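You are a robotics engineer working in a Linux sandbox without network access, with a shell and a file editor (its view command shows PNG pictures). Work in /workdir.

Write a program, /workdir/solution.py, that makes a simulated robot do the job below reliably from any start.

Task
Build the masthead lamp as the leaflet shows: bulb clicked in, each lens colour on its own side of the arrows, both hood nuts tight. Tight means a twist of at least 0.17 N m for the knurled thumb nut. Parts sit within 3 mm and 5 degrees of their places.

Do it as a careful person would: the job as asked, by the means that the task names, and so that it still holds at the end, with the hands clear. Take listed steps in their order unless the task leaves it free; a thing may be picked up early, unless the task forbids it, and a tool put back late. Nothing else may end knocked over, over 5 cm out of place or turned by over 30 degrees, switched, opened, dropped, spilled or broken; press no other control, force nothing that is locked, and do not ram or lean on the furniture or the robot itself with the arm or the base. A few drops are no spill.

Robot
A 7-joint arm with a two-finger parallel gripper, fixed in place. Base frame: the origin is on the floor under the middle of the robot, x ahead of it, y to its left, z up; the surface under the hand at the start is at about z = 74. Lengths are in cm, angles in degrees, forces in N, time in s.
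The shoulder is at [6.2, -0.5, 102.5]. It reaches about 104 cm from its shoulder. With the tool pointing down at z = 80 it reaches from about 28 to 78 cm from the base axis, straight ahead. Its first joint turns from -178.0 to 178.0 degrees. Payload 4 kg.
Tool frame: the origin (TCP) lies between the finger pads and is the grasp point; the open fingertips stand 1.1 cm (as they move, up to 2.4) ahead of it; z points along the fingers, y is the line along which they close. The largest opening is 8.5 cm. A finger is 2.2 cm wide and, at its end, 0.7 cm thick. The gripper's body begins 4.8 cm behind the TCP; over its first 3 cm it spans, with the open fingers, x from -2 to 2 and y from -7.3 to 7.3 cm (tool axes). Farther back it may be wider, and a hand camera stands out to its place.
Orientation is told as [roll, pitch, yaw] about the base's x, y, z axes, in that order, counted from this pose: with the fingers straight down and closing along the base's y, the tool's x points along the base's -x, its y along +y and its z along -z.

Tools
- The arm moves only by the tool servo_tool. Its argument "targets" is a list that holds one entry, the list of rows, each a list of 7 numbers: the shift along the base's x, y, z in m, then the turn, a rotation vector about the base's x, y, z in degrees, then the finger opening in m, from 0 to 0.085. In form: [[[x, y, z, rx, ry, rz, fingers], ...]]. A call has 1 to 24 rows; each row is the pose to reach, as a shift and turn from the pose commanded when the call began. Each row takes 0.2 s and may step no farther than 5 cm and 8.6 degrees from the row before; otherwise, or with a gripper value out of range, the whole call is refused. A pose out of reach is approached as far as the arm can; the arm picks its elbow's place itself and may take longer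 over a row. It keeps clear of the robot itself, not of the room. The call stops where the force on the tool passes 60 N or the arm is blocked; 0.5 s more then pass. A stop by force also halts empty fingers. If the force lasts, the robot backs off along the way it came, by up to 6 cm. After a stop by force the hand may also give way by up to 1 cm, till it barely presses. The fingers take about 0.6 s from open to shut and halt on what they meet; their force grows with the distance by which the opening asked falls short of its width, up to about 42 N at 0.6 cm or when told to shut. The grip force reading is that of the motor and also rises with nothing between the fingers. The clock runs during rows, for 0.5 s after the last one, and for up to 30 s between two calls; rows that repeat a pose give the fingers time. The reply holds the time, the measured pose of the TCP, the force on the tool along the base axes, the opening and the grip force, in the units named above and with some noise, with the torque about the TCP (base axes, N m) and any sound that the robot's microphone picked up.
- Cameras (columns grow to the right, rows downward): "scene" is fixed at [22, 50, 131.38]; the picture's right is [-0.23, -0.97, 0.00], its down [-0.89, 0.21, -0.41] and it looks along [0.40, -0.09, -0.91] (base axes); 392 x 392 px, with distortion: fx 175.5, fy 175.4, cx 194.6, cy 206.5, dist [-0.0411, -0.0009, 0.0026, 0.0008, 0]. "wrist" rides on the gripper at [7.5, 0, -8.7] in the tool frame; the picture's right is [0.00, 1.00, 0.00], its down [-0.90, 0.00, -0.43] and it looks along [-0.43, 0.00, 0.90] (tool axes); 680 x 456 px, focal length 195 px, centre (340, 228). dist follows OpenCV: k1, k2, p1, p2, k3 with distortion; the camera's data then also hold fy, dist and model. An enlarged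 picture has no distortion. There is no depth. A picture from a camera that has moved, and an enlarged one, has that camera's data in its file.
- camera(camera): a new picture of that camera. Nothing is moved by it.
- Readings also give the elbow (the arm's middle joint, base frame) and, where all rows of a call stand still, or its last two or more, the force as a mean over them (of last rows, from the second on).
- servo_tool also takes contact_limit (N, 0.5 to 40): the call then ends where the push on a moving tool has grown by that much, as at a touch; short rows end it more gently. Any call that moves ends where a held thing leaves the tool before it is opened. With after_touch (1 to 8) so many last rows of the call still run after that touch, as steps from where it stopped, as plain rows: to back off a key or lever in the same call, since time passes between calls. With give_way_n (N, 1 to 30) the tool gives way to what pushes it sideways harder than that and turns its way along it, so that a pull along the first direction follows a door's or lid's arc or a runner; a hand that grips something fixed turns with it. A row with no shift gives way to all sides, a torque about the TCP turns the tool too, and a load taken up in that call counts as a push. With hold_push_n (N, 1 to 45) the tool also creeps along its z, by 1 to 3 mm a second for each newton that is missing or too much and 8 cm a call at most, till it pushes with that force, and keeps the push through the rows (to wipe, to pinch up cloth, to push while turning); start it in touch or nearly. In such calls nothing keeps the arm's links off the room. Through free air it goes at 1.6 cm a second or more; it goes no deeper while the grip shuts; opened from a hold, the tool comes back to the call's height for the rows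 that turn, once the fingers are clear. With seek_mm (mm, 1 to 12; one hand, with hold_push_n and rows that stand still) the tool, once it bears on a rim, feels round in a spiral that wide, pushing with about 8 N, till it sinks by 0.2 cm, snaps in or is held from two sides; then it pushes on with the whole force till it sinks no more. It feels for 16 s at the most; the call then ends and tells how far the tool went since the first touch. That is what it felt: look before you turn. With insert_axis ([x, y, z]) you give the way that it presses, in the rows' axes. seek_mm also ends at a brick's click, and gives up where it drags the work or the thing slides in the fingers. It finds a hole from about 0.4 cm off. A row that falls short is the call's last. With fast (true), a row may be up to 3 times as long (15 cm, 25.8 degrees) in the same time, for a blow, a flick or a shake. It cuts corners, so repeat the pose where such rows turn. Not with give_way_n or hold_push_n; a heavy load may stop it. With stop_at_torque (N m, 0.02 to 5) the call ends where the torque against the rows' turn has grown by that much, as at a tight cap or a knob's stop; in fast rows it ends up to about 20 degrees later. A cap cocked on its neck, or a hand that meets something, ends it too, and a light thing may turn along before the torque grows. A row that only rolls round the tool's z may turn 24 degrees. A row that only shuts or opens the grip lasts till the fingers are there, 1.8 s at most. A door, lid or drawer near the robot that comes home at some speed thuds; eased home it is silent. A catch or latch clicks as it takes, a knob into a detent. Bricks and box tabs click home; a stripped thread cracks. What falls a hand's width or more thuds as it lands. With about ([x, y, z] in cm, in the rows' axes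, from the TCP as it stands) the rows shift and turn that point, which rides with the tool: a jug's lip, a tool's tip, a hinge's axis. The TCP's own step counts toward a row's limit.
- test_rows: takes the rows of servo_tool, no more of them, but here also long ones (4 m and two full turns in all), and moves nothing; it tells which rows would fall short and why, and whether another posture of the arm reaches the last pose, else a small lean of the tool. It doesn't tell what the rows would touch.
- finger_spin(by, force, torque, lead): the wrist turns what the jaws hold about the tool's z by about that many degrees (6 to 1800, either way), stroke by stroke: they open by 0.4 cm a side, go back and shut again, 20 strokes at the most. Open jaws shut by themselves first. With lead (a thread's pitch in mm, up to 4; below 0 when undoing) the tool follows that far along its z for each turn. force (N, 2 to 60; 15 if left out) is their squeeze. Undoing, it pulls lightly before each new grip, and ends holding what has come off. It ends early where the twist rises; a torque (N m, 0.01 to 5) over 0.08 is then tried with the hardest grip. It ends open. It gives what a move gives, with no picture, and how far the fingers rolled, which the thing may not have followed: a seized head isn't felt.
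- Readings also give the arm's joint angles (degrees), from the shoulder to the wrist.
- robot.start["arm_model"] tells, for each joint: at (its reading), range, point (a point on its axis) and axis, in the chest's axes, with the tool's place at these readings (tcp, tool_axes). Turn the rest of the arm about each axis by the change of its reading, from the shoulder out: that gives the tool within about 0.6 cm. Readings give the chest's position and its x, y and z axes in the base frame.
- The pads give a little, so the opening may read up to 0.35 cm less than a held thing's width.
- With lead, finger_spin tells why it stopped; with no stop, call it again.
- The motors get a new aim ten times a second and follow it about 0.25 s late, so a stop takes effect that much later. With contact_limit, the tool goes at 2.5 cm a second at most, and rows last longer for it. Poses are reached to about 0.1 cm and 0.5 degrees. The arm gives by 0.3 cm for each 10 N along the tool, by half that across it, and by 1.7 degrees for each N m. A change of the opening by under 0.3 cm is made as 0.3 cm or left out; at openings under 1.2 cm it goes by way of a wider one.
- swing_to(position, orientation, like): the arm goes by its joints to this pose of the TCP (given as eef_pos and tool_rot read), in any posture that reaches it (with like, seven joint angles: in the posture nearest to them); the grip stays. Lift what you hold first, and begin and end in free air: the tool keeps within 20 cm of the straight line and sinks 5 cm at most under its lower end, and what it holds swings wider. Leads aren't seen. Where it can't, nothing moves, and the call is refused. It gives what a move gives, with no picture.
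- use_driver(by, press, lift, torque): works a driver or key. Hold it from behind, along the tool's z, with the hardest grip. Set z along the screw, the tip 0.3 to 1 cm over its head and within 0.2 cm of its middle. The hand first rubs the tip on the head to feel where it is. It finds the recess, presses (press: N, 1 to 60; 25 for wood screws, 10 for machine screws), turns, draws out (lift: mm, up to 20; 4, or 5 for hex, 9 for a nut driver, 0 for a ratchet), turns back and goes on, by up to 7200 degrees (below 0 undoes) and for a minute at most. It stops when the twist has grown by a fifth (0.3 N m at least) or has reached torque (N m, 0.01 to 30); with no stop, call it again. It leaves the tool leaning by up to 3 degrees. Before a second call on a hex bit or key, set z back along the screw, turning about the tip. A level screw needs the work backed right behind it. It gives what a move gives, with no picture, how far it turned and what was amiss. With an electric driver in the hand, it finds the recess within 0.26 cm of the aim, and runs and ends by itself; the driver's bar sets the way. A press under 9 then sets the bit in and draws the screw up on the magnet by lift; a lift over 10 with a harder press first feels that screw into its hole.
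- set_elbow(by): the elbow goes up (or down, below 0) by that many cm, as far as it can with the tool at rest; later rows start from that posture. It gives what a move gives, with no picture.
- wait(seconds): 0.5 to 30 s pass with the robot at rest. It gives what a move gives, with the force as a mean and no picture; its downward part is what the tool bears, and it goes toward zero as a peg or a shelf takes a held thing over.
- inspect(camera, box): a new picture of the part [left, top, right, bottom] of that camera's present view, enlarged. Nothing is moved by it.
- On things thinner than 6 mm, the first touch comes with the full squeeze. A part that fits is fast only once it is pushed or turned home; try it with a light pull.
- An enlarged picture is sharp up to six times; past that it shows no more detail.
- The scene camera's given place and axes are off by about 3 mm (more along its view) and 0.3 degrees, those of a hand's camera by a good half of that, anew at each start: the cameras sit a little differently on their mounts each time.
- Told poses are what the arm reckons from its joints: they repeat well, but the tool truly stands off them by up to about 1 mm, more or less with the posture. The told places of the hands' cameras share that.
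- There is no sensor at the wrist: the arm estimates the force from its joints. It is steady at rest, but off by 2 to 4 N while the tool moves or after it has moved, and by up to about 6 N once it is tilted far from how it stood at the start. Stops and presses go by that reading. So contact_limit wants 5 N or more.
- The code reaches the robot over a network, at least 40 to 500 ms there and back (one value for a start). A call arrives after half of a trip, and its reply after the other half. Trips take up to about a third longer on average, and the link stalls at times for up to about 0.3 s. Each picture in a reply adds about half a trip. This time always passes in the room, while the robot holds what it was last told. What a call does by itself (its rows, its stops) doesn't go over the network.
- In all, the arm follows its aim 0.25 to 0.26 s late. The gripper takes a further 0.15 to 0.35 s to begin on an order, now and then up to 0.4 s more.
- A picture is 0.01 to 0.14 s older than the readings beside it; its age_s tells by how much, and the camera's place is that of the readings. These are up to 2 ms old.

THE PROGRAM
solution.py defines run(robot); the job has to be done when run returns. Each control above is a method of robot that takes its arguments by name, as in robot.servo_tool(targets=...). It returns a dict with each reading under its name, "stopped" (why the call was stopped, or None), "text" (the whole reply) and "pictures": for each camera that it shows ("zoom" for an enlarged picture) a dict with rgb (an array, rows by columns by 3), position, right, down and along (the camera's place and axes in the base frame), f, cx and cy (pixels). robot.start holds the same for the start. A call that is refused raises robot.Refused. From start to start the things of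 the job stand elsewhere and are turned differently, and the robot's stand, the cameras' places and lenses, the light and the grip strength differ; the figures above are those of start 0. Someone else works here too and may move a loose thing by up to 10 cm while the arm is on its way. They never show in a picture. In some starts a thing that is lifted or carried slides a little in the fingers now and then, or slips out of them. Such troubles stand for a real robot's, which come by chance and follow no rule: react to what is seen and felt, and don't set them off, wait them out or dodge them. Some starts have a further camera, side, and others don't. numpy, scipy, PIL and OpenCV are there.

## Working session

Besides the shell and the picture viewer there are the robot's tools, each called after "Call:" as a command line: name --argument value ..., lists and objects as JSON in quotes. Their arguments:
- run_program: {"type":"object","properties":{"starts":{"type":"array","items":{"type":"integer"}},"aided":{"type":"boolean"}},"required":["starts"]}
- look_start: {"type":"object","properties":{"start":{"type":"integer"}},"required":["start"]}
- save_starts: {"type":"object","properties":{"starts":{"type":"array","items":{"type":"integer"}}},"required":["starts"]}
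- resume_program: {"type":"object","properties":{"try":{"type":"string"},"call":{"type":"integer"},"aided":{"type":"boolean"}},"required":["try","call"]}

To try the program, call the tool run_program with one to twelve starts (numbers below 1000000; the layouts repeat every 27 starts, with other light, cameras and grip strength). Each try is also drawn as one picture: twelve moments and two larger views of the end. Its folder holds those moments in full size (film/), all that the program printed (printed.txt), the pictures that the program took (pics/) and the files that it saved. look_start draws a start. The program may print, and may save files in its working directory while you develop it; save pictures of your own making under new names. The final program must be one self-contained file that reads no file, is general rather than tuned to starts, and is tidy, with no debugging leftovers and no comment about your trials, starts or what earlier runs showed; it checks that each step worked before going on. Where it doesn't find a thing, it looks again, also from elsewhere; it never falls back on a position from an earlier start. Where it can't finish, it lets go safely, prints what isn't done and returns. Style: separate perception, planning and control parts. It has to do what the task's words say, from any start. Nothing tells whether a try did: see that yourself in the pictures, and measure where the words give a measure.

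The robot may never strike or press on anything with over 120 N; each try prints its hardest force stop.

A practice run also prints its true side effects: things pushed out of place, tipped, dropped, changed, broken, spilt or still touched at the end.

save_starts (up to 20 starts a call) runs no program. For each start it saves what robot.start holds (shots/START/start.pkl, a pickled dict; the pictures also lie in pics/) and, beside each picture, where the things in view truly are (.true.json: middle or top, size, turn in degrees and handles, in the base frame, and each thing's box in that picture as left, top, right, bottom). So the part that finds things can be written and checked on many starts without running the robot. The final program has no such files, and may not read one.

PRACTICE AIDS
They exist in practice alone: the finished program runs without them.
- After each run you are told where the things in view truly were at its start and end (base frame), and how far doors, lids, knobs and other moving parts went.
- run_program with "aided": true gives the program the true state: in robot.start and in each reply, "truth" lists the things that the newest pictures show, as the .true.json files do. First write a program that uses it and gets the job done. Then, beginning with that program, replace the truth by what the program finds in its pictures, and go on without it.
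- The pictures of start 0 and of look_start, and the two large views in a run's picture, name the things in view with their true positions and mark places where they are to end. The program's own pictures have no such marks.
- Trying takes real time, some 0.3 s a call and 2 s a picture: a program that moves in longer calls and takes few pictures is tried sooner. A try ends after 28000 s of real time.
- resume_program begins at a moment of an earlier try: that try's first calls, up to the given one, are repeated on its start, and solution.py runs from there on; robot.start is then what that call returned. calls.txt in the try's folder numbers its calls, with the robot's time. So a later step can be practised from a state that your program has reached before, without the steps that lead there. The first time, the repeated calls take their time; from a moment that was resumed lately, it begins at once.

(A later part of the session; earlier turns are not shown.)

```bash
cd /workdir && ls && wc -l src/* && cat src/00_head.py src/10_geometry.py src/20_models.py
```

```text
build.py
core.py
dev.py
exp
kin.py
lib0.py
m.py
pics
runs
shots
solution.py
src
start0
t1.py
t2.py
t3.py
t4.py
t5.py
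t6.py
t7.py
tt.py
v
    9 src/00_head.py
  176 src/10_geometry.py
  135 src/20_models.py
  284 src/30_perception.py
  198 src/40_planning.py
  118 src/50_control.py
  280 src/60_job.py
 1200 total
import collections
import functools
import itertools

import cv2
import numpy as np
from scipy.spatial import ConvexHull
from scipy.spatial.transform import Rotation

# ----------------------------------------------------------------------------
# Geometry
# ----------------------------------------------------------------------------

X, Y, Z = np.eye(3)
TOOL_DOWN = np.diag([-1.0, 1.0, -1.0])


def unit(v):
    v = np.asarray(v, float)
    return v / np.linalg.norm(v, axis=-1, keepdims=True)


def turn(axis, degrees):
    return Rotation.from_rotvec(unit(axis) * degrees, degrees=True).as_matrix()


def turn_vector(rot):
    return Rotation.from_matrix(rot).as_rotvec(degrees=True)


def heading(v):
    return float(np.degrees(np.arctan2(v[1], v[0])))


def wrap(degrees):
    return (degrees + 180.0) % 360.0 - 180.0


def angle_between(a, b):
    return float(np.degrees(np.arccos(np.clip(unit(a) @ unit(b), -1, 1))))


def polar(radius, degrees, z=0.0):
    a = np.radians(degrees)
    return np.stack(np.broadcast_arrays(radius * np.cos(a), radius * np.sin(a), z), axis=-1)


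class Pose:
    """A rigid motion: position p (cm) and rotation matrix R."""

    def __init__(self, p=(0.0, 0.0, 0.0), R=np.eye(3)):
        self.p = np.array(p, float)
        self.R = np.array(R, float)

    def __matmul__(self, other):
        return Pose(self.apply(other.p), self.R @ other.R)

    def apply(self, points):
        return np.asarray(points) @ self.R.T + self.p

    def local(self, points):
        return (np.asarray(points) - self.p) @ self.R

    def inverse(self):
        return Pose(-self.p @ self.R, self.R.T)

    def shifted(self, shift):
        return Pose(self.p + shift, self.R)

    def raised(self, height):
        return self.shifted(Z * height)

    def nudged(self, step, pivot=None):
        """Shifted by step[:3] and turned about the pivot by the rotation vector step[3:6]."""
        rot = Rotation.from_rotvec(step[3:6], degrees=True).as_matrix()
        pivot = self.p if pivot is None else pivot
        return Pose(pivot + rot @ (self.p - pivot) + step[:3], rot @ self.R)


def box(low, high, pose=Pose()):
    return pose.apply(np.array(list(itertools.product(*zip(low, high))), float))


def drum(radius, z0, z1, at=(0, 0, 0), top_radius=None):
    angles = np.arange(0, 360, 20)
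    return np.vstack([polar(radius, angles, z0), polar(top_radius or radius, angles, z1)]) + at


def wall(r0, r1, z0, z1, half_angle=180.0, at=(0, 0, 0)):
    """A curved wall as a list of convex pieces."""
    cuts = np.linspace(-half_angle, half_angle, int(half_angle / 12) + 2)
    inner = r0 / np.cos(np.radians(cuts[1] - cuts[0]) / 2)
    return [np.vstack([polar(r, cuts[i:i + 2], z) for r in (inner, r1) for z in (z0, z1)]) + at
            for i in range(len(cuts) - 1)]


def line(a, b, count):
    """An edge as rows of point and tangent."""
    a, b = np.asarray(a, float), np.asarray(b, float)
    points = a + (b - a) * ((np.arange(count) + 0.5) / count)[:, None]
    return np.hstack([points, np.tile(unit(b - a), (count, 1))])


def outline(corners, count):
    return np.vstack([line(a, b, count) for a, b in zip(corners, np.roll(corners, -1, axis=0))])


def arc(radius, z, count, at=(0, 0, 0), half_angle=180.0):
    angles = half_angle * (2 * (np.arange(count) + 0.5) / count - 1)
    return np.hstack([polar(radius, angles, z) + at, polar(1.0, angles + 90)])


class Shape:
    """A rigid thing: convex pieces, sharp edges, and cylinders that show an outline."""

    def __init__(self, pieces, edges=(), cylinders=()):
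        self.pieces = pieces
        self.corners = np.vstack(pieces)
        self.low, self.high = self.corners.min(axis=0), self.corners.max(axis=0)
        self.middle = (self.low + self.high) / 2
        self.radius = float(np.linalg.norm(self.corners - self.middle, axis=1).max())
        self.sharp = np.vstack(edges) if len(edges) else np.zeros((0, 6))
        self.cylinders = cylinders
        planes = [np.unique(ConvexHull(piece).equations.round(5), axis=0) for piece in pieces]
        self.first = np.cumsum([0] + [len(p) for p in planes[:-1]])
        self.planes = np.vstack(planes)

    def edges(self, eye):
        """All edges as seen from a point of the shape's frame, the hidden ones included."""
        rows = [self.sharp]
        for radius, z0, z1, at, count in self.cylinders:
            away = eye - at
            spread = np.degrees(np.arccos(radius / max(np.hypot(*away[:2]), radius)))
            for side in (-1, 1):
                foot = polar(radius, heading(away) + side * spread) + at
                rows.append(line(foot + Z * z0, foot + Z * z1, count))
        return np.vstack(rows)

    def distance(self, points):
        """Distance of each point from the surface, below zero inside; a little short near corners."""
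        heights = points @ self.planes[:, :3].T + self.planes[:, 3]
        return np.maximum.reduceat(heights, self.first, axis=1).min(axis=1)

    def hides(self, points, eye, grow=-0.03):
        """Whether the line from each point to the eye passes through the shape."""
        height = points @ self.planes[:, :3].T + self.planes[:, 3] - grow
        slope = (eye - points) @ self.planes[:, :3].T
        slope[np.abs(slope) < 1e-9] = 1e-9
        cross = -height / slope
        enter = np.maximum.reduceat(np.where(slope < 0, cross, 0.0), self.first, axis=1)
        leave = np.minimum.reduceat(np.where(slope > 0, cross, 1.0), self.first, axis=1)
        return (leave > np.maximum(enter, 0.0)).any(axis=1)

    def apart(self, first, second):
        """The farthest that any point lies from itself between two poses."""
        return float(np.linalg.norm(first.apply(self.corners) - second.apply(self.corners), axis=1).max())

    def bounds(self, margin):
        return box(self.low - margin, self.high + margin)

    def skin(self):
        """Points all over the shape, about half a centimetre apart."""
        points = [self.corners]
        for piece in self.pieces:
            for a, b, c in piece[ConvexHull(piece).simplices]:
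                n = int(max(np.linalg.norm(b - a), np.linalg.norm(c - a), np.linalg.norm(c - b)) / 0.5) + 1
                u, v = np.triu_indices(n + 1)
                points.append(a + np.outer(u / n, b - a) + np.outer(1 - v / n, c - a))
        points = np.vstack(points)
        return points[np.unique(np.round(points / 0.4), axis=0, return_index=True)[1]]




def gap(shape, pose, things, most=2.0):
    """The smallest distance from a shape to any of the things, which are pairs of shape and pose."""
    for other, where in things:
        points = (pose.inverse() @ where).apply(other.skin)
        points = points[((points > shape.low - abs(most)) & (points < shape.high + abs(most))).all(axis=1)]
        if len(points):
            most = min(most, float(shape.distance(points).min()))
            if most < -0.3:
                break
    return most
# ----------------------------------------------------------------------------
# Models. The lamp's frame: x along the arrows, y to the left, z up from the board.
# ----------------------------------------------------------------------------

ORIGIN = np.zeros(3)
BOARD_LOW, BOARD_HIGH = np.array([-14.5, -40.0]), np.array([20.5, 40.0])
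BOARD_THICKNESS = 1.2
RING_AT, RING_HEIGHT = np.array([9.0, 16.0, 0.0]), 1.0
PEGS_AT = ([11.0, -13.4, 0.0], [11.0, -19.0, 0.0])
GROOVE_FLOOR, GROOVE_LIP, SOCKET_TOP, POST_TOP, STUD_TOP = 3.87, 4.4, 5.8, 9.9, 11.9
POST_ANGLES, STUD_CIRCLE = (0.0, 112.5, -112.5), 5.81
LENS_INNER, LENS_OUTER, LENS_HEIGHT = 3.95, 4.61, 5.96
BULB_RADIUS, CAP_LENGTH, BULB_LENGTH, BULB_SEAT = 1.05, 1.5, 4.6, 4.7
HOOD_RADIUS, LUG_HEIGHT, KNOB_RADIUS, HOOD_HEIGHT = 5.18, 0.47, 1.4, 3.2
NUT_RADIUS, NUT_HEIGHT = 1.24, 1.4
PAD_HALF_WIDTH, PAD_LENGTH = 1.1, 3.75


def arrow(tip, tail, half_width, y, z, count):
    return outline(np.array([[tip, y, z], [tail, y + half_width, z], [tail, y - half_width, z]]), count)


def lamp_shape():
    pieces = [box([-7.5, -7.5, 0], [7.5, 7.5, 0.8]), drum(5.0, 0.8, 3.4), drum(6.6, 3.4, GROOVE_FLOOR),
              drum(3.78, GROOVE_FLOOR, GROOVE_LIP), drum(1.2, GROOVE_LIP, SOCKET_TOP),
              *wall(4.72, 5.02, GROOVE_FLOOR, GROOVE_LIP)]
    edges = [arrow(7.09, 4.8, 1.37, side * 5.03, 0.97, 8) for side in (1, -1)]
    edges += [outline(polar(7.51 * 2 ** 0.5, np.arange(45, 360, 90), z), 12) for z in (0.0, 0.8)]
    edges += [arc(6.6, GROOVE_FLOOR, 60), arc(6.6, 3.4, 40), arc(3.77, GROOVE_LIP, 24), arc(4.72, GROOVE_LIP, 24),
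              arc(1.2, SOCKET_TOP, 24), arc(1.2, GROOVE_LIP, 16)]
    cylinders = [(1.2, GROOVE_LIP, SOCKET_TOP, ORIGIN, 4)]
    for angle, top in zip(POST_ANGLES, (11.1, STUD_TOP, STUD_TOP)):
        post = box([3.63, -0.29, GROOVE_FLOOR], [6.49, 0.29, POST_TOP], Pose(R=turn(Z, angle)))
        stud = polar(STUD_CIRCLE, angle)
        pieces += [post, drum(0.29, POST_TOP, top, stud)]
        edges += [line(post[i], post[i + 1], 8) for i in (0, 2, 4, 6)] + [outline(post[[1, 3, 7, 5]], 3)]
        cylinders.append((0.29, POST_TOP, top - 0.2, stud, 6))
    return Shape(pieces, edges, cylinders)


def ring_shape():
    edges = [arc(1.6, RING_HEIGHT, 40), arc(1.6, 0, 24), arc(0.83, RING_HEIGHT - 0.1, 24)]
    return Shape(wall(0.83, 1.6, 0, RING_HEIGHT - 0.05), edges, [(1.6, 0, RING_HEIGHT, ORIGIN, 4)])


def fittings_shape():
    """The board's rim and pegs."""
    (x0, y0), (x1, y1) = BOARD_LOW, BOARD_HIGH
    strips = [(x0, y0, x1, y0 + 0.7), (x0, y1 - 0.7, x1, y1), (x0, y0, x0 + 0.7, y1), (x1 - 0.7, y0, x1, y1)]
    return Shape([box([a, b, -BOARD_THICKNESS], [c, d, 0.4]) for a, b, c, d in strips]
                 + [drum(0.25, 0, 0.75, at) for at in PEGS_AT])


def lens_shape(half_angle):
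    edges = [arc(r, z, count, half_angle=half_angle)
             for r in (LENS_INNER, LENS_OUTER) for z, count in ((0, 16), (LENS_HEIGHT, 24))]
    for end in (half_angle, -half_angle):
        edges.append(line(polar(LENS_INNER, end), polar(LENS_INNER, end, LENS_HEIGHT), 12))
        edges += [line(polar(LENS_INNER, end, z), polar(LENS_OUTER, end, z), 4) for z in (0, LENS_HEIGHT)]
        edges += [line(polar(LENS_OUTER, end, z), polar(LENS_OUTER, end, z + 0.7), 2) for z in (0, LENS_HEIGHT - 0.7)]
    return Shape(wall(LENS_INNER, LENS_OUTER, 0, LENS_HEIGHT, half_angle), edges)


def hood_shape():
    pieces = [drum(HOOD_RADIUS, 0, LUG_HEIGHT), drum(HOOD_RADIUS, LUG_HEIGHT, 1.3, top_radius=KNOB_RADIUS),
              drum(KNOB_RADIUS, 1.3, HOOD_HEIGHT - 0.1)]
    edges = [arc(HOOD_RADIUS, LUG_HEIGHT, 48), arc(HOOD_RADIUS, 0, 36), arc(KNOB_RADIUS, 1.3, 12),
             arrow(1.04, -0.72, 1.06, 0, HOOD_HEIGHT + 0.05, 7)]
    for angle in POST_ANGLES:
        at = polar(STUD_CIRCLE, angle)
        pieces.append(drum(1.06, 0, LUG_HEIGHT, at))
        edges += [arc(1.06, LUG_HEIGHT, 20, at), arc(1.06, 0, 12, at), arc(0.43, LUG_HEIGHT, 10, at)]
    return Shape(pieces, edges, [(KNOB_RADIUS, 1.3, HOOD_HEIGHT - 0.4, ORIGIN, 4)])


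def bulb_shape():
    pieces = [drum(BULB_RADIUS, CAP_LENGTH, BULB_LENGTH - 0.15), drum(0.75, 0.1, CAP_LENGTH),
              drum(0.9, BULB_LENGTH - 0.15, BULB_LENGTH), drum(0.62, 0, 0.1)]
    edges = [arc(BULB_RADIUS, CAP_LENGTH, 36), arc(0.755, CAP_LENGTH, 16), arc(0.63, 0, 24), arc(0.92, BULB_LENGTH, 30)]
    edges += [arc(1.09, row + side * 0.21, 18) for row in (2.2, 3.0, 3.8) for side in (-1, 1)]
    return Shape(pieces, edges, [(1.06, CAP_LENGTH, BULB_LENGTH - 0.3, ORIGIN, 10), (0.755, 0.1, CAP_LENGTH, ORIGIN, 10)])


def nut_shape():
    edges = [arc(NUT_RADIUS - 0.01, NUT_HEIGHT, 60), arc(NUT_RADIUS - 0.01, 0.4, 40), arc(0.32, NUT_HEIGHT, 24)]
    return Shape([drum(1.2, 0.4, NUT_HEIGHT), drum(0.6, 0, 0.4)], edges, [(NUT_RADIUS, 0.4, NUT_HEIGHT, ORIGIN, 4)])


def fingertip(opening):
    """How far the fingertips stand ahead of the tool centre point."""
    return np.sqrt(5.75 ** 2 - (opening / 2 - 0.57) ** 2) - 3.3


@functools.lru_cache(None)
def pads_shape(opening):
    tip, w = fingertip(opening), PAD_HALF_WIDTH
    profile = [(w, tip - PAD_LENGTH), (w, tip - 0.25), (w - 0.4, tip), (0.4 - w, tip), (-w, tip - 0.25), (-w, tip - PAD_LENGTH)]
    pieces, edges = [], []
    for side in (1, -1):
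        face, back = (np.array([[x, side * (opening / 2 + d), z] for x, z in profile]) for d in (0.0, 0.68))
        pieces.append(np.vstack([face, back]))
        edges += [line(back[0], back[1], 10), line(face[1], back[1], 8), line(face[2], face[3], 6),
                  line(face[4], face[5], 12), line(face[0], back[0], 6)]
    return Shape(pieces, edges)


@functools.lru_cache(None)
def hand_shape(opening):
    """The gripper with its camera and the wrist, in the tool's frame."""
    tip, half, w = fingertip(opening), opening / 2, PAD_HALF_WIDTH
    finger = [box([-w, half, tip - PAD_LENGTH], [w, half + 0.7, tip]),
              box([-0.8, half + 0.7, tip - 4.5], [0.8, half + 1.45, tip - 0.6]),
              np.vstack([box([-1.45, half + 0.05, tip - 4.8], [1.45, half + 1.6, tip - PAD_LENGTH]),
                         box([-2.0, 0.6, -8.4], [2.0, 2.4, -6.0])]),
              np.vstack([box([-1.3, half + 1.4, tip - 5.4], [1.3, half + 3.4, tip - 4.2]),
                         box([-1.3, 3.0, -9.6], [1.3, 7.0 + 0.05 * opening, -6.8])])]
    body = [box([-2.0, -4.2, -10], [2.0, 4.2, -7.5]), box([-2.0, -2.0, -8], [2.0, 2.0, -4.8]),
            drum(4.0, -15, -10), drum(4.8, -36, -15), box([-5.6, -1.9, -12.2], [-3, 1.9, -8.3]),
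            box([3.5, -4.6, -17.2], [8.2, 4.6, -13.5])]
    camera = np.array([[x, y, z] for x, z in ((6.4, -9.4), (8.9, -8.3), (10, -10.6), (3.8, -12.8)) for y in (-2.2, 2.2)])
    return Shape(finger + [piece * [1, -1, 1] for piece in finger] + body + [camera])


@functools.lru_cache(None)
def sight_blocker(opening):
    """What the hand camera can see of the gripper."""
    return Shape(hand_shape(opening).pieces[:10])


LAMP, RING, FITTINGS = lamp_shape(), ring_shape(), fittings_shape()
BULB, HOOD, NUT = bulb_shape(), hood_shape(), nut_shape()
SIDE_LENS, STERN_LENS = lens_shape(51.2), lens_shape(62.7)
LEAFLET_ROOM = Shape([np.array([[x, y, z] for x, z in ((-14, -1), (-27.5, 26.5), (-45, 26.5), (-45, -1)) for y in (-35, 35)])])
```

```bash
cd /workdir && cat src/30_perception.py
```

```text
# ----------------------------------------------------------------------------
# Perception
# ----------------------------------------------------------------------------

Fit = collections.namedtuple("Fit", "pose support count")
Matches = collections.namedtuple("Matches", "points pixels normals weights scale")

TOLD_MOUNT = Pose([7.5, 0.0, -8.7], turn(Y, -25.48) @ turn(Z, 90))
ON_BOARD = np.array([0.5, 0.5, 0.0, 0.0, 0.0, 8.0])
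MIN_SUPPORT = 0.55
COARSE, FINE = (0.8, 0.5, 0.3, 0.15), (0.4, 0.25, 0.12, 0.07)


def camera_pose(picture):
    axes = np.array([picture["right"], picture["down"], picture["along"]]).T
    return Pose(picture["position"], Rotation.from_matrix(axes).as_matrix())


def sample(image, pixels):
    pixels = np.atleast_3d(pixels).astype(np.float32)
    return cv2.remap(image, pixels[..., 0], pixels[..., 1], cv2.INTER_LINEAR, borderMode=cv2.BORDER_REPLICATE)


def solve(residuals, start, sigmas, scale):
    """Robust least squares; each unknown is drawn to zero by its sigma, and held there where that is 0."""
    x = start.copy()
    free = np.flatnonzero(sigmas)
    for _ in range(3):
        errors, weights = residuals(x)
        slopes = np.stack([(residuals(x + 1e-3 * np.eye(len(x))[i])[0] - errors) / 1e-3 for i in free], axis=1)
        weights = weights / (scale * (1 + (errors / scale) ** 2)) ** 2
        prior = 1 / sigmas[free] ** 2
        x[free] -= np.linalg.solve(slopes.T @ (slopes * weights[:, None]) + np.diag(prior),
                                   slopes.T @ (weights * errors) + prior * x[free])
    return x


class View:
    """A picture of the hand camera, with the tool's pose and the camera's mount on the tool."""

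    def __init__(self, picture, mount, opening):
        self.tool = camera_pose(picture) @ TOLD_MOUNT.inverse()
        self.camera = self.tool @ mount
        self.opening = round(opening, 1)
        self.focal = picture["f"]
        self.centre = np.array([picture["cx"], picture["cy"]]) - 0.5
        self.rgb = np.asarray(picture["rgb"])
        self.size = np.array(self.rgb.shape[1::-1])
        self.image = cv2.GaussianBlur(self.rgb.astype(np.float32), (0, 0), 1.0)
        slopes = np.linalg.norm(self.image[::3, 1:] - self.image[::3, :-1], axis=2)
        self.grain = max(1.0, float(np.median(slopes)))

    def project(self, points, camera=None):
        local = (camera or self.camera).local(points)
        return self.centre + self.focal * local[..., :2] / np.maximum(local[..., 2:], 0.1)

    def scale(self, point):
        """Pixels to a centimetre at a point."""
        return self.focal / max(self.camera.local(point)[2], 1.0)

    def sees(self, points, blockers=(), hand=True):
        pixels = self.project(points)
        seen = ((pixels > 3) & (pixels < self.size - 4)).all(axis=1)
        eye = self.camera.p
        if hand:
            seen &= ~sight_blocker(self.opening).hides(self.tool.local(points), self.tool.local(eye), 0.08)
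        for shape, pose in blockers:
            ends = self.project(pose.apply(shape.corners))
            near = seen & ((pixels > ends.min(axis=0)) & (pixels < ends.max(axis=0))).all(axis=1)
            if near.any():
                seen[near] = ~shape.hides(pose.local(points[near]), pose.local(eye))
        return seen

    def match(self, shape, pose, reach, blockers=(), hand=True):
        """For each visible edge point of the shape, the picture's nearest strong edge within reach (cm)."""
        edges = shape.edges(pose.local(self.camera.p))
        edges = edges[self.sees(pose.apply(edges[:, :3]), [(shape, pose), *blockers], hand)]
        scale = self.scale(pose.apply(shape.middle))
        if not len(edges):
            return Matches(np.zeros((0, 3)), np.zeros((0, 2)), np.zeros((0, 2)), np.zeros(0), scale)
        pixels = self.project(pose.apply(edges[:, :3]))
        along = unit(self.project(pose.apply(edges[:, :3] + 0.01 * edges[:, 3:])) - pixels + 1e-9)
        normals = along @ [[0, 1], [-1, 0]]
        span = max(2.0, reach * scale)
        steps = np.arange(-int(span) - 2, int(span) + 2.1, 0.5)
        track = pixels[:, None] + steps[:, None] * normals[:, None]
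        profile = sum(sample(self.image, track + k * along[:, None]) for k in (-2, 0, 2)) / 3
        slope = np.linalg.norm(profile[:, 2:] - profile[:, :-2], axis=2) / self.grain
        before, here, after = slope[:, :-2], slope[:, 1:-1], slope[:, 2:]
        steps = steps[2:-2]
        strength = here / (here + 4.0) * ((here >= before) & (here > after) & (here > 2.0))
        best = (strength * np.exp(-(steps / span) ** 2)).argmax(axis=1)
        at = (np.arange(len(best)), best)
        offsets = steps[best] + 0.25 * (before[at] - after[at]) / np.minimum(before[at] - 2 * here[at] + after[at], -1e-6)
        offsets = np.where(strength[at] > 0, offsets, 0.0)
        return Matches(edges[:, :3], pixels + offsets[:, None] * normals, normals, strength[at], scale)

    def misfit(self, matches, pose, camera=None):
        """Distances in cm between the shape's edges and the picture's."""
        pixels = self.project(pose.apply(matches.points), camera)
        return ((pixels - matches.pixels) * matches.normals).sum(axis=1) / matches.scale

    def mask(self, known):
        """One for each pixel that shows neither the hand nor one of the known things."""
        mask = np.ones(self.rgb.shape[:2], np.float32)
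        for shape, pose in [(sight_blocker(self.opening), self.tool), *known]:
            for piece in shape.pieces:
                pixels = np.clip(self.project(pose.apply(piece)), -20000, 20000)
                cv2.fillConvexPoly(mask, cv2.convexHull(pixels.round().astype(np.int32)), 0.0)
        return cv2.erode(mask, np.ones((5, 5)))

    def colour(self, points, blockers=()):
        points = points[self.sees(points, blockers)]
        return sample(self.image, self.project(points)[None])[0] if len(points) else np.zeros((0, 3))


def judge(shape, pose, views, blockers=(), hand=True):
    """The share of the shape's visible edge points that lie on an edge of the pictures."""
    hits = []
    for view in views:
        matches = view.match(shape, pose, 0.08, blockers, hand)
        tolerance = max(0.05, 0.9 / matches.scale)
        hits.append(np.minimum(matches.weights / 0.6, 1) * np.exp(-(view.misfit(matches, pose) / tolerance) ** 2 / 2))
    hits = np.concatenate(hits)
    return Fit(pose, float(hits.sum() / (len(hits) + 5)), len(hits))


def refine(shape, pose, views, sigmas, blockers=(), reaches=FINE, axes=np.eye(3), pivot=None, step=np.zeros(6), hand=True):
    """Fit a shape to the pictures' edges. The sigmas (cm, degrees) say how free it is along and about the axes."""
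    pivot = pose.apply(shape.middle) if pivot is None else pivot

    def placed(x):
        return pose.nudged(np.r_[axes @ x[:3], axes @ x[3:]], pivot)

    def residuals(x):
        trial = placed(x)
        return (np.concatenate([view.misfit(m, trial) for view, m in zip(views, matches)]),
                np.concatenate([m.weights for m in matches]))

    for reach in reaches:
        matches = [view.match(shape, placed(step), reach, blockers, hand) for view in views]
        step = solve(residuals, np.array(step, float), np.asarray(sigmas, float), reach / 2)
    return judge(shape, placed(step), views, blockers, hand)


def search(shape, pose, views, sigmas, spreads, **options):
    """The best of several fits that begin at steps spread along and about the axes."""
    steps = itertools.product(*[(0.0, -spread, spread) if spread else (0.0,) for spread in spreads])
    return max((refine(shape, pose, views, sigmas, step=step, **options) for step in steps), key=lambda fit: fit.support)


def calibrate(lamp, views, pad_views, mount):
    """The camera's true mount and the lamp's pose, from pictures of the lamp and of the finger pads."""
    sigmas = np.array([1, 1, 1, 0, 0, 2, 0.3, 0.3, 0.3, 0.2, 0.2, 0.2])
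    loose, spreads = [1, 1, 0.5, 0, 0, 1], [0.6, 0.6, 0, 0, 0, 0]
    lamps = [search(LAMP, lamp, [view], loose, spreads).pose for view in views]
    tools = [search(pads_shape(view.opening), view.tool, [view], loose, spreads, hand=False).pose for view in pad_views]

    def residuals(x):
        pose, trial = lamp.nudged(x[:6]), mount.nudged(x[6:])
        errors = [view.misfit(m, pose, view.tool @ trial) for view, m in zip(views, on_lamp)]
        errors += [view.misfit(m, view.tool, view.tool @ trial) for view, m in zip(pad_views, on_pads)]
        return np.concatenate(errors), np.concatenate([m.weights for m in on_lamp] + [2 * m.weights for m in on_pads])

    step = np.zeros(12)
    for scale in (1.0, 0.1, 0.04, 0.03):
        on_lamp = [view.match(LAMP, pose, 0.08) for view, pose in zip(views, lamps)]
        on_pads = [view.match(pads_shape(view.opening), pose, 0.08, hand=False) for view, pose in zip(pad_views, tools)]
        step = solve(residuals, step, sigmas, scale)
        lamps, tools = [lamp.nudged(step[:6])] * len(views), [view.tool for view in pad_views]
        for view in views + pad_views:
            view.camera = view.tool @ mount.nudged(step[6:])
    return mount.nudged(step[6:]), judge(LAMP, lamps[0], views)


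class EdgeMap:
    """Edge directions of several pictures, laid onto level planes over a patch of a frame's x-y plane."""

    def __init__(self, views, frame, low, high, cell, known=(), hints=None):
        self.views, self.frame, self.cell = views, frame, cell
        self.masks = [view.mask(known) for view in views]
        self.hints = hints or self.masks
        self.low = np.asarray(low, float)
        self.shape = tuple(np.ceil((np.asarray(high) - low) / cell).astype(int))
        self.border = int(11.0 / cell)
        self.layers = {}

    def layer(self, height):
        """Cosine and sine of twice the edge direction, scaled by the edge's strength."""
        level = round(height / self.cell)
        if level not in self.layers:
            xs, ys = (low + self.cell / 2 * (np.arange(2 * (n + 2 * self.border)) - 2 * self.border)
                      for low, n in zip(self.low, self.shape))
            points = self.frame.apply(np.stack(np.broadcast_arrays(xs[:, None], ys, level * self.cell), axis=-1))
            total, count = 0.0, 0.0
            for view, mask, hint in zip(self.views, self.masks, self.hints):
                pixels = view.project(points)
                seen = sample(mask, pixels) * ((pixels > 1) & (pixels < view.size - 2)).all(axis=-1)
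                blur = max(0.3, 0.2 * self.cell * view.scale(points[len(xs) // 2, len(ys) // 2]))
                flat = sample(cv2.GaussianBlur(view.rgb, (0, 0), blur), pixels).astype(np.float32)
                slope = cv2.Sobel(flat, -1, 0, 1) + 1j * cv2.Sobel(flat, -1, 1, 0)
                field = -(slope ** 2).sum(axis=2)
                total = total + seen * sample(hint, pixels) * field / (np.abs(field) + 70.0 ** 2)
                count = count + seen
            total = total / np.maximum(count, 1.0) ** 0.75
            smooth = cv2.GaussianBlur(np.dstack([total.real, total.imag]).astype(np.float32), (0, 0), 0.8)[::2, ::2]
            self.layers[level] = np.ascontiguousarray(smooth.transpose(2, 0, 1))
        return self.layers[level]

    def find(self, shape, rest, yaws, count):
        """The likeliest poses of a shape that lies as in its pose of rest, turned by one of the yaws."""
        above = rest.local([0.0, 0.0, 1e4])
        edges = shape.edges(above)
        edges = edges[~shape.hides(edges[:, :3], above) & (np.abs(edges[:, 3:] @ rest.R[2]) < 0.7)]
        edges = edges[::1 + len(edges) // 160]
        weights = 1 / (np.abs(edges[:, 3:] @ edges[:, 3:].T) ** 8).sum(axis=1)
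        scores = np.zeros((len(yaws), *self.shape), np.float32)
        for score, yaw in zip(scores, yaws):
            pose = Pose(R=turn(Z, yaw)) @ rest
            tangents = edges[:, 3:] @ pose.R.T
            twice = 2 * np.arctan2(tangents[:, 1], tangents[:, 0])
            factors = np.float32([weights * np.cos(twice), weights * np.sin(twice)]).T
            for point, (cosine, sine) in zip(pose.apply(edges[:, :3]), factors):
                i, j = np.round(point[:2] / self.cell).astype(int) + self.border
                patch = self.layer(point[2])[:, i:i + self.shape[0], j:j + self.shape[1]]
                score += cosine * patch[0] + sine * patch[1]
        poses = []
        for _ in range(count):
            k, i, j = np.unravel_index(scores.argmax(), scores.shape)
            poses.append(self.frame @ Pose([*(self.low + self.cell * np.array([i, j])), 0], turn(Z, yaws[k])) @ rest)
            near = int(1.2 / self.cell)
            alike = np.abs(wrap(np.asarray(yaws) - yaws[k])) < 35
            scores[alike, max(i - near, 0):i + near + 1, max(j - near, 0):j + near + 1] = -np.inf
        return poses


def is_red(r, g, b):
    return r > 1.6 * np.maximum(g, b)


def is_green(r, g, b):
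    return g > 1.45 * r


def is_white(r, g, b):
    return (np.minimum(g, b) > 1.08) & (r < 1.2 * b)


def is_yellow(r, g, b):
    return (g > 1.2 * b) & (r > g) & (r < 1.6 * g)


def board_colour(views, lamp):
    grid = np.stack(np.meshgrid(*np.linspace(BOARD_LOW + 2, BOARD_HIGH - 2, 40).T, [0.0]), axis=-1).reshape(-1, 3)
    return np.median(np.vstack([view.colour(lamp.apply(grid), [(LAMP, lamp)]) for view in views]), axis=0)


def find_lamp(view, frame):
    """The lamp base in a wide picture, ahead of a frame that lies at about the board's height."""
    guesses = EdgeMap([view], frame, [10, -50], [80, 50], 0.5).find(LAMP, Pose(), np.arange(0, 360, 7.5), 8)
    fits = [refine(LAMP, guess, [view], [1, 1, 0.5, 0, 0, 8], reaches=COARSE) for guess in guesses]
    fits = [fit for fit in fits if fit.count > 280 and fit.support > 0.65]
    return max(fits, key=lambda fit: fit.support).pose if fits else None


def find_part(part, views, frame, low, high, cell, known, grey):
    """The best fit of a part that rests on a patch of the frame's x-y plane, clear of the known things."""
    hints = []
    for view in views:
        size = 2 * int(part.margin * view.scale(frame.apply([*np.add(low, high) / 2, 0]))) + 3
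        tinted = part.tint(*np.moveaxis(view.image / grey, 2, 0)).astype(np.float32)
        hints.append(cv2.dilate(tinted * view.mask(known), np.ones((size, size))))
    edge_map = EdgeMap(views, frame, low, high, cell, known, hints)
    fits = [refine(part.shape, guess, views, ON_BOARD, known)
            for rest in part.rests for guess in edge_map.find(part.shape, rest, part.yaws, 8)]
    for fit in sorted(fits, key=lambda fit: -fit.support):
        if fit.count < 30 or fit.support < MIN_SUPPORT - 0.1 or gap(part.shape, fit.pose, known) < -0.3:
            continue
        fit = search(part.shape, fit.pose, views, ON_BOARD, [0.35, 0.35, 0, 0, 0, 0], blockers=known, reaches=FINE[1:])
        skin = fit.pose.apply(part.shape.skin)
        colours = np.vstack([view.colour(skin, [(part.shape, fit.pose), *known]) for view in views])
        if fit.support > MIN_SUPPORT and len(colours) and part.tint(*(colours / grey).T).mean() > 0.08:
            return fit
    return None
```

```bash
cd /workdir && cat src/40_planning.py src/50_control.py
```

```text
# ----------------------------------------------------------------------------
# Planning
# ----------------------------------------------------------------------------

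JOINTS_LOW = np.array([-168, -100, -1, 16, -110, 14, -164])
JOINTS_HIGH = np.array([168, 110, 1, 142, 110, 112, 164])
JOINT_STEPS = np.array([3.0, 3.0, 3.0, 4.0, 5.0, 5.0, 7.0])


def tool_axes(yaw, tilt=0.0):
    """Fingers down with the camera towards the heading yaw; a tilt swings the fingertips that way too."""
    return turn(Z, yaw + 180) @ turn(Y, tilt) @ TOOL_DOWN


class Kinematics:
    """The arm's model, kept to postures with the elbow up."""

    def __init__(self, start):
        model = start["arm_model"]
        chest = Pose(start["chest position"], Rotation.from_matrix(np.transpose(start["chest axes"])).as_matrix())
        self.angles = np.array(model["at"], float)
        self.points, self.axes = chest.apply(model["point"]), unit(model["axis"]) @ chest.R.T
        self.tool = chest @ Pose(model["tcp"], Rotation.from_matrix(np.transpose(model["tool_axes"])).as_matrix())

    def chain(self, angles):
        """The tool's pose, and a point and the axis of each joint."""
        turns = Rotation.from_rotvec(self.axes * (angles - self.angles)[:, None], degrees=True).as_matrix()
        link, points, axes = Pose(), [], []
        for point, axis, rot in zip(self.points, self.axes, turns):
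            points.append(link.apply(point))
            axes.append(link.R @ axis)
            link = link @ Pose(point - rot @ point, rot)
        return link @ self.tool, np.array(points), np.array(axes)

    def outward(self, point):
        """The heading of a point from the arm's first axis."""
        return heading(point - self.points[0])

    def posture(self, pose):
        """Joint angles for a pose of the tool, and whether they reach it well within their ranges."""
        outward = self.outward(pose.p)
        angles = np.array([outward, 30, 0, 80, 0, 70, wrap(heading(pose.R[:, 0]) - outward)], float)
        free = [0, 1, 3, 4, 5, 6]
        for _ in range(30):
            tool, points, axes = self.chain(angles)
            error = np.r_[pose.p - tool.p, 30 * np.radians(turn_vector(pose.R @ tool.R.T))]
            if np.abs(error).max() < 0.02:
                angles[6] = wrap(angles[6])
                return angles, bool(np.all((angles > JOINTS_LOW) & (angles < JOINTS_HIGH)))
            slopes = np.vstack([np.cross(axes, tool.p - points).T, 30 * axes.T])[:, free]
            step = np.degrees(np.linalg.solve(slopes.T @ slopes + 0.5 * np.eye(6), slopes.T @ error))
            angles[free] += step * min(1.0, 25 / np.abs(step).max())
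        return angles, False

    def reaches(self, pose):
        return self.posture(pose)[1]

    def within_reach(self, pose):
        """The pose, shifted along its bearing from the arm as little as the arm's reach calls for."""
        bearing = polar(1.0, self.outward(pose.p))
        trials = (pose.shifted(bearing * shift) for shift in sorted(range(-24, 13, 2), key=abs))
        return next((trial for trial in trials if self.reaches(trial)), pose)

    def between(self, start, goal):
        """Poses from start to goal along which all joints turn evenly."""
        first, last = self.posture(start)[0], self.posture(goal)[0]
        count = int(np.abs((last - first) / JOINT_STEPS).max()) + 1
        return [self.chain(first + (last - first) * i / count)[0] for i in range(1, count)] + [goal]


Grasp = collections.namedtuple("Grasp", "tool width opening cost")

BULB_LYING = Pose([-BULB_LENGTH / 2, 0, BULB_RADIUS + 0.03], turn(Y, 90))
LENS_STANDING = Pose([-LENS_INNER, 0, 0])
ALL_YAWS = np.arange(0, 360, 15)


def pinch(at, yaw, tilt, floor, width, room, cost=0.0, rest=Pose()):
    """A grasp of a resting part: the pads close on a point, with their lowest corner at the height floor."""
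    axes, lean = tool_axes(yaw, tilt), np.radians(abs(tilt))
    back = (floor + fingertip(width) * np.cos(lean) + PAD_HALF_WIDTH * np.sin(lean) - at[2]) / np.cos(lean)
    return Grasp(rest.inverse() @ Pose(at - axes[:, 2] * back, axes), width, width + room, cost + abs(tilt) / 12)


def lens_grasps():
    return [pinch(polar(4.2, along, LENS_HEIGHT - 1.2), along + side, tilt, LENS_HEIGHT - 2.5, 0.8, 1.6, abs(along) / 12)
            for along in (0, -12, 12, -24, 24, -34, 34) for side in (90, -90) for tilt in (0, -10, 10, -20, 20, -30, 30)]


def hood_grasps():
    return [pinch(Z * 2.3, yaw, tilt, 1.45, 2 * KNOB_RADIUS, 1.6) for yaw in ALL_YAWS for tilt in (0, -12, 12, -24, 24)]


def nut_grasps(tilts):
    return [pinch(Z * 1.0, yaw, tilt, 0.55 - abs(tilt) / 90, 2.45, 1.4) for yaw in ALL_YAWS for tilt in tilts]


def upright_bulb_grasps():
    return [pinch(Z * 3.2, yaw, 0, 2.1, 2 * BULB_RADIUS, 1.3) for yaw in ALL_YAWS]


def leaning_bulb_grasps():
    """Grasps of the lying bulb that lean over its top, so that the hand can stand it up."""
    return [pinch([0.8, 0, BULB_RADIUS], yaw, side * lean, 0.15, 2 * BULB_RADIUS, room, abs(lean - 45) / 5 - lean / 12 + cost, BULB_LYING)
            for lean in (45, 37, 53) for yaw, side in ((180, 1), (0, -1)) for room, cost in ((1.4, 0), (0.8, 1))]


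def lying_bulb_grasps():
    across = [pinch([0.7, 0, BULB_RADIUS], yaw, tilt, 0.15 + lift, 2 * BULB_RADIUS, room, 2 * lift + 1.4 - room, BULB_LYING)
              for yaw in (0, 180) for tilt in (0, -15, 15, -30, 30) for room in (1.4, 0.8) for lift in (0, 0.4)]
    lengthwise = [pinch([0, 0, BULB_RADIUS], yaw, tilt, 0.55, BULB_LENGTH, 1.2, 3, BULB_LYING)
                  for yaw in (90, -90) for tilt in (0, -15, 15)]
    return across + lengthwise


def any_yaw(pose):
    return [pose @ Pose(R=turn(Z, yaw)) for yaw in ALL_YAWS]


class Part:
    """A loose part: how it looks, lies and is taken, and where it was last seen."""

    def __init__(self, name, shape, tint, rests, grasps, margin=0.5, yaws=np.arange(0, 360, 7.5)):
        self.name, self.shape, self.tint, self.rests, self.grasps = name, shape, tint, rests, grasps
        self.margin, self.yaws = margin, yaws
        self.pose = None
        self.fitted = False

    @property
    def upright(self):
        return self.pose.R[2, 2] > 0.9


class Bench:
    """What stands where, and the hand's ways among it."""

    def __init__(self, model, lamp, parts):
        self.model, self.lamp, self.parts = model, lamp, parts
        self.ring = lamp @ Pose(RING_AT)

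    def things(self, *without):
        fixed = [(LAMP, self.lamp), (FITTINGS, self.lamp), (RING, self.ring)]
        return fixed + [(part.shape, part.pose) for part in self.parts if part.pose and part not in without]

    def cleared(self, tool, opening, load=np.zeros((0, 3))):
        """The tool's pose, raised until the hand and its load (points in the tool's frame) pass over everything."""
        x, y, z = self.lamp.local(tool.apply(np.vstack([hand_shape(opening).corners, load]))).T
        floor = np.interp(np.hypot(x, y), [11, 18], [POST_TOP + HOOD_HEIGHT + 1.5, LENS_HEIGHT + 1.5])
        return tool.raised(max(0.0, (floor - z).max()))

    def strain(self, tool, grasp, part):
        """How awkward it is to hold the part with the tool at this pose; infinite where it cannot be done."""
        hand = hand_shape(grasp.opening)
        if self.lamp.local(tool.apply(hand.corners))[:, 2].min() < 0.05:
            return np.inf
        angles, reached = self.model.posture(tool)
        if not reached or not self.model.reaches(self.cleared(tool, grasp.opening, grasp.tool.local(part.shape.corners))):
            return np.inf
        room = min(gap(hand, tool, self.things(part), 1.0), gap(LEAFLET_ROOM, self.lamp, [(hand, tool)], 1.0))
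        return np.inf if room < 0.12 else 5 * (1.0 - room) + (angles[6] / 150) ** 4

    def best_goal(self, part, grasp, goals):
        return min(((self.strain(goal @ grasp.tool, grasp, part), goal) for goal in goals), key=lambda pair: pair[0])

    def choose(self, part, pose, grasps, goals):
        """The grasp and goal that bring the part from the pose to one of the goals most easily, or None."""
        least, best = np.inf, None
        for grasp in sorted(grasps, key=lambda grasp: grasp.cost):
            if grasp.cost > least - 0.2:
                break
            cost = grasp.cost + self.strain(pose @ grasp.tool, grasp, part)
            if cost < least - 0.2:
                strain, goal = self.best_goal(part, grasp, goals)
                if cost + strain < least:
                    least, best = cost + strain, (grasp, goal)
        return best

    def free_spots(self, part, near):
        """Points of the board with room around them and within easy reach, the nearest first."""
        grid = self.lamp.apply([[x, y, 0] for x in range(-8, 16, 3) for y in range(-33, 34, 3)])
        reach = np.linalg.norm((grid - self.model.points[0])[:, :2], axis=1)
        grid = grid[(reach > 36) & (reach < 62)]
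        taken = np.vstack([pose.apply(shape.skin[::7]) for shape, pose in self.things(part)])
        room = np.array([np.linalg.norm((taken - spot)[:, :2], axis=1).min() for spot in grid]) - part.shape.radius
        cost = np.linalg.norm(grid - near, axis=1) + 8 * np.maximum(0, 5 - room)
        return [grid[i] for i in np.argsort(cost) if room[i] > 0.8]

    def detour(self, part, grasps, goals):
        """A grasp and a place on the board from which one of the grasps leads to one of the goals, or None."""
        middle = part.pose.apply(part.shape.middle)
        for spot in self.free_spots(part, middle)[:12]:
            for yaw in sorted(range(-180, 180, 45), key=abs):
                place = part.pose.nudged(np.r_[(spot - middle) * [1, 1, 0], 0, 0, yaw], middle)
                place = place.raised(self.lamp.p[2] - place.apply(part.shape.corners)[:, 2].min())
                plan = self.choose(part, part.pose, part.grasps, [place])
                if plan and self.choose(part, place, grasps, goals):
                    return plan
        return None
# ----------------------------------------------------------------------------
# Control
# ----------------------------------------------------------------------------

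WIDE_OPEN = 8.5


class Mishap(Exception):
    """A step did not work out."""


def straight(start, goal, step=4.0):
    """Poses along a straight line, each within one row's step of the one before."""
    shift, spin = goal.p - start.p, turn_vector(goal.R @ start.R.T)
    count = int(max(np.linalg.norm(shift) / step, np.linalg.norm(spin) / 8.0)) + 1
    return [start.nudged(np.r_[shift, spin] * i / count) for i in range(1, count + 1)]


class Arm:
    """Moves the tool and the fingers, and keeps track of what was last commanded."""

    def __init__(self, robot):
        self.robot = robot
        self.model = Kinematics(robot.start)
        self.reading = robot.start
        self.aim = self.pose
        self.opening = WIDE_OPEN

    @property
    def pose(self):
        rot = Rotation.from_euler("xyz", self.reading["tool_rot"], degrees=True).as_matrix()
        return Pose(self.reading["eef_pos"], rot @ TOOL_DOWN)

    @property
    def width(self):
        return self.reading["grip_width"]

    def near(self, goal, distance=0.5, angle=2.0):
        pose = self.pose
        return np.linalg.norm(goal.p - pose.p) < distance and np.linalg.norm(turn_vector(goal.R @ pose.R.T)) < angle

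    def follow(self, poses, **options):
        """Runs through the poses row by row; False if the robot stopped short."""
        while poses:
            rows = []
            for pose in poses[:24]:
                spin = turn_vector(pose.R @ self.aim.R.T)
                if rows and (np.linalg.norm(spin) > 150 or np.linalg.norm(spin - rows[-1][3:6]) > 8.5):
                    break
                rows.append(np.r_[(pose.p - self.aim.p) / 100, spin, self.opening / 100])
            self.reading = self.robot.servo_tool(targets=[np.array(rows).tolist()], **options)
            self.aim, poses = poses[len(rows) - 1], poses[len(rows):]
            if self.reading["stopped"] or not self.near(self.aim, 2.0, 6.0):
                self.aim = self.pose
                return False
        return True

    def move(self, *goals, step=4.0, **options):
        """Goes through the goals along straight lines."""
        poses = [pose for a, b in zip((self.aim, *goals), goals) for pose in straight(a, b, step)]
        return self.follow(poses, **options)

    def go(self, *goals, step=4.0):
        """Moves through free air and makes sure that the tool arrives."""
        arrived = self.move(*goals, step=step)
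        if arrived and not self.near(goals[-1], 0.3, 1.2):
            self.rest()
            self.aim = self.pose
            arrived = self.move(goals[-1], step=1.0)
        if not arrived or not self.near(goals[-1]):
            raise Mishap("the hand did not get where it was sent")

    def heard(self, *sounds):
        return any(sound in str(self.reading.get("heard", "")) for sound in sounds)

    def set_fingers(self, opening):
        self.opening = opening
        self.follow([self.aim] * 2)

    def swing(self, goal):
        """Goes by the joints to the goal, into the posture with the elbow up."""
        orientation = Rotation.from_matrix(goal.R @ TOOL_DOWN).as_euler("xyz", degrees=True)
        try:
            self.robot.swing_to(position=goal.p.tolist(), orientation=orientation.tolist(),
                                like=self.model.posture(goal)[0].tolist())
        except self.robot.Refused:
            return False
        self.rest()
        self.aim = goal if self.near(goal) else self.pose
        return self.near(goal)

    def rest(self, seconds=0.5):
        self.reading = self.robot.wait(seconds=seconds)


class Camera:
    """Takes the hand camera's pictures."""

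    def __init__(self, arm):
        self.arm = arm
        self.mount = TOLD_MOUNT
        self.whole = self.view(arm.robot.start["pictures"]["wrist"])

    def view(self, picture):
        return View(picture, self.mount, max(self.arm.width, 0.0))

    def wide(self):
        return self.view(self.arm.robot.camera(camera="wrist")["pictures"]["wrist"])

    def zoom(self, points):
        """An enlarged picture that holds the points."""
        size = self.whole.size
        pixels = np.clip(self.whole.project(points, self.arm.pose @ self.mount), 0, size)
        low, high = pixels.min(axis=0), pixels.max(axis=0)
        half = size / 2 * np.clip(((high - low) / size).max(), 1 / 6, 1)
        middle = np.clip((low + high) / 2, half, size - half)
        window = np.r_[middle - half, middle + half].round().astype(int).tolist()
        return self.view(self.arm.robot.inspect(camera="wrist", box=window)["pictures"]["zoom"])
```

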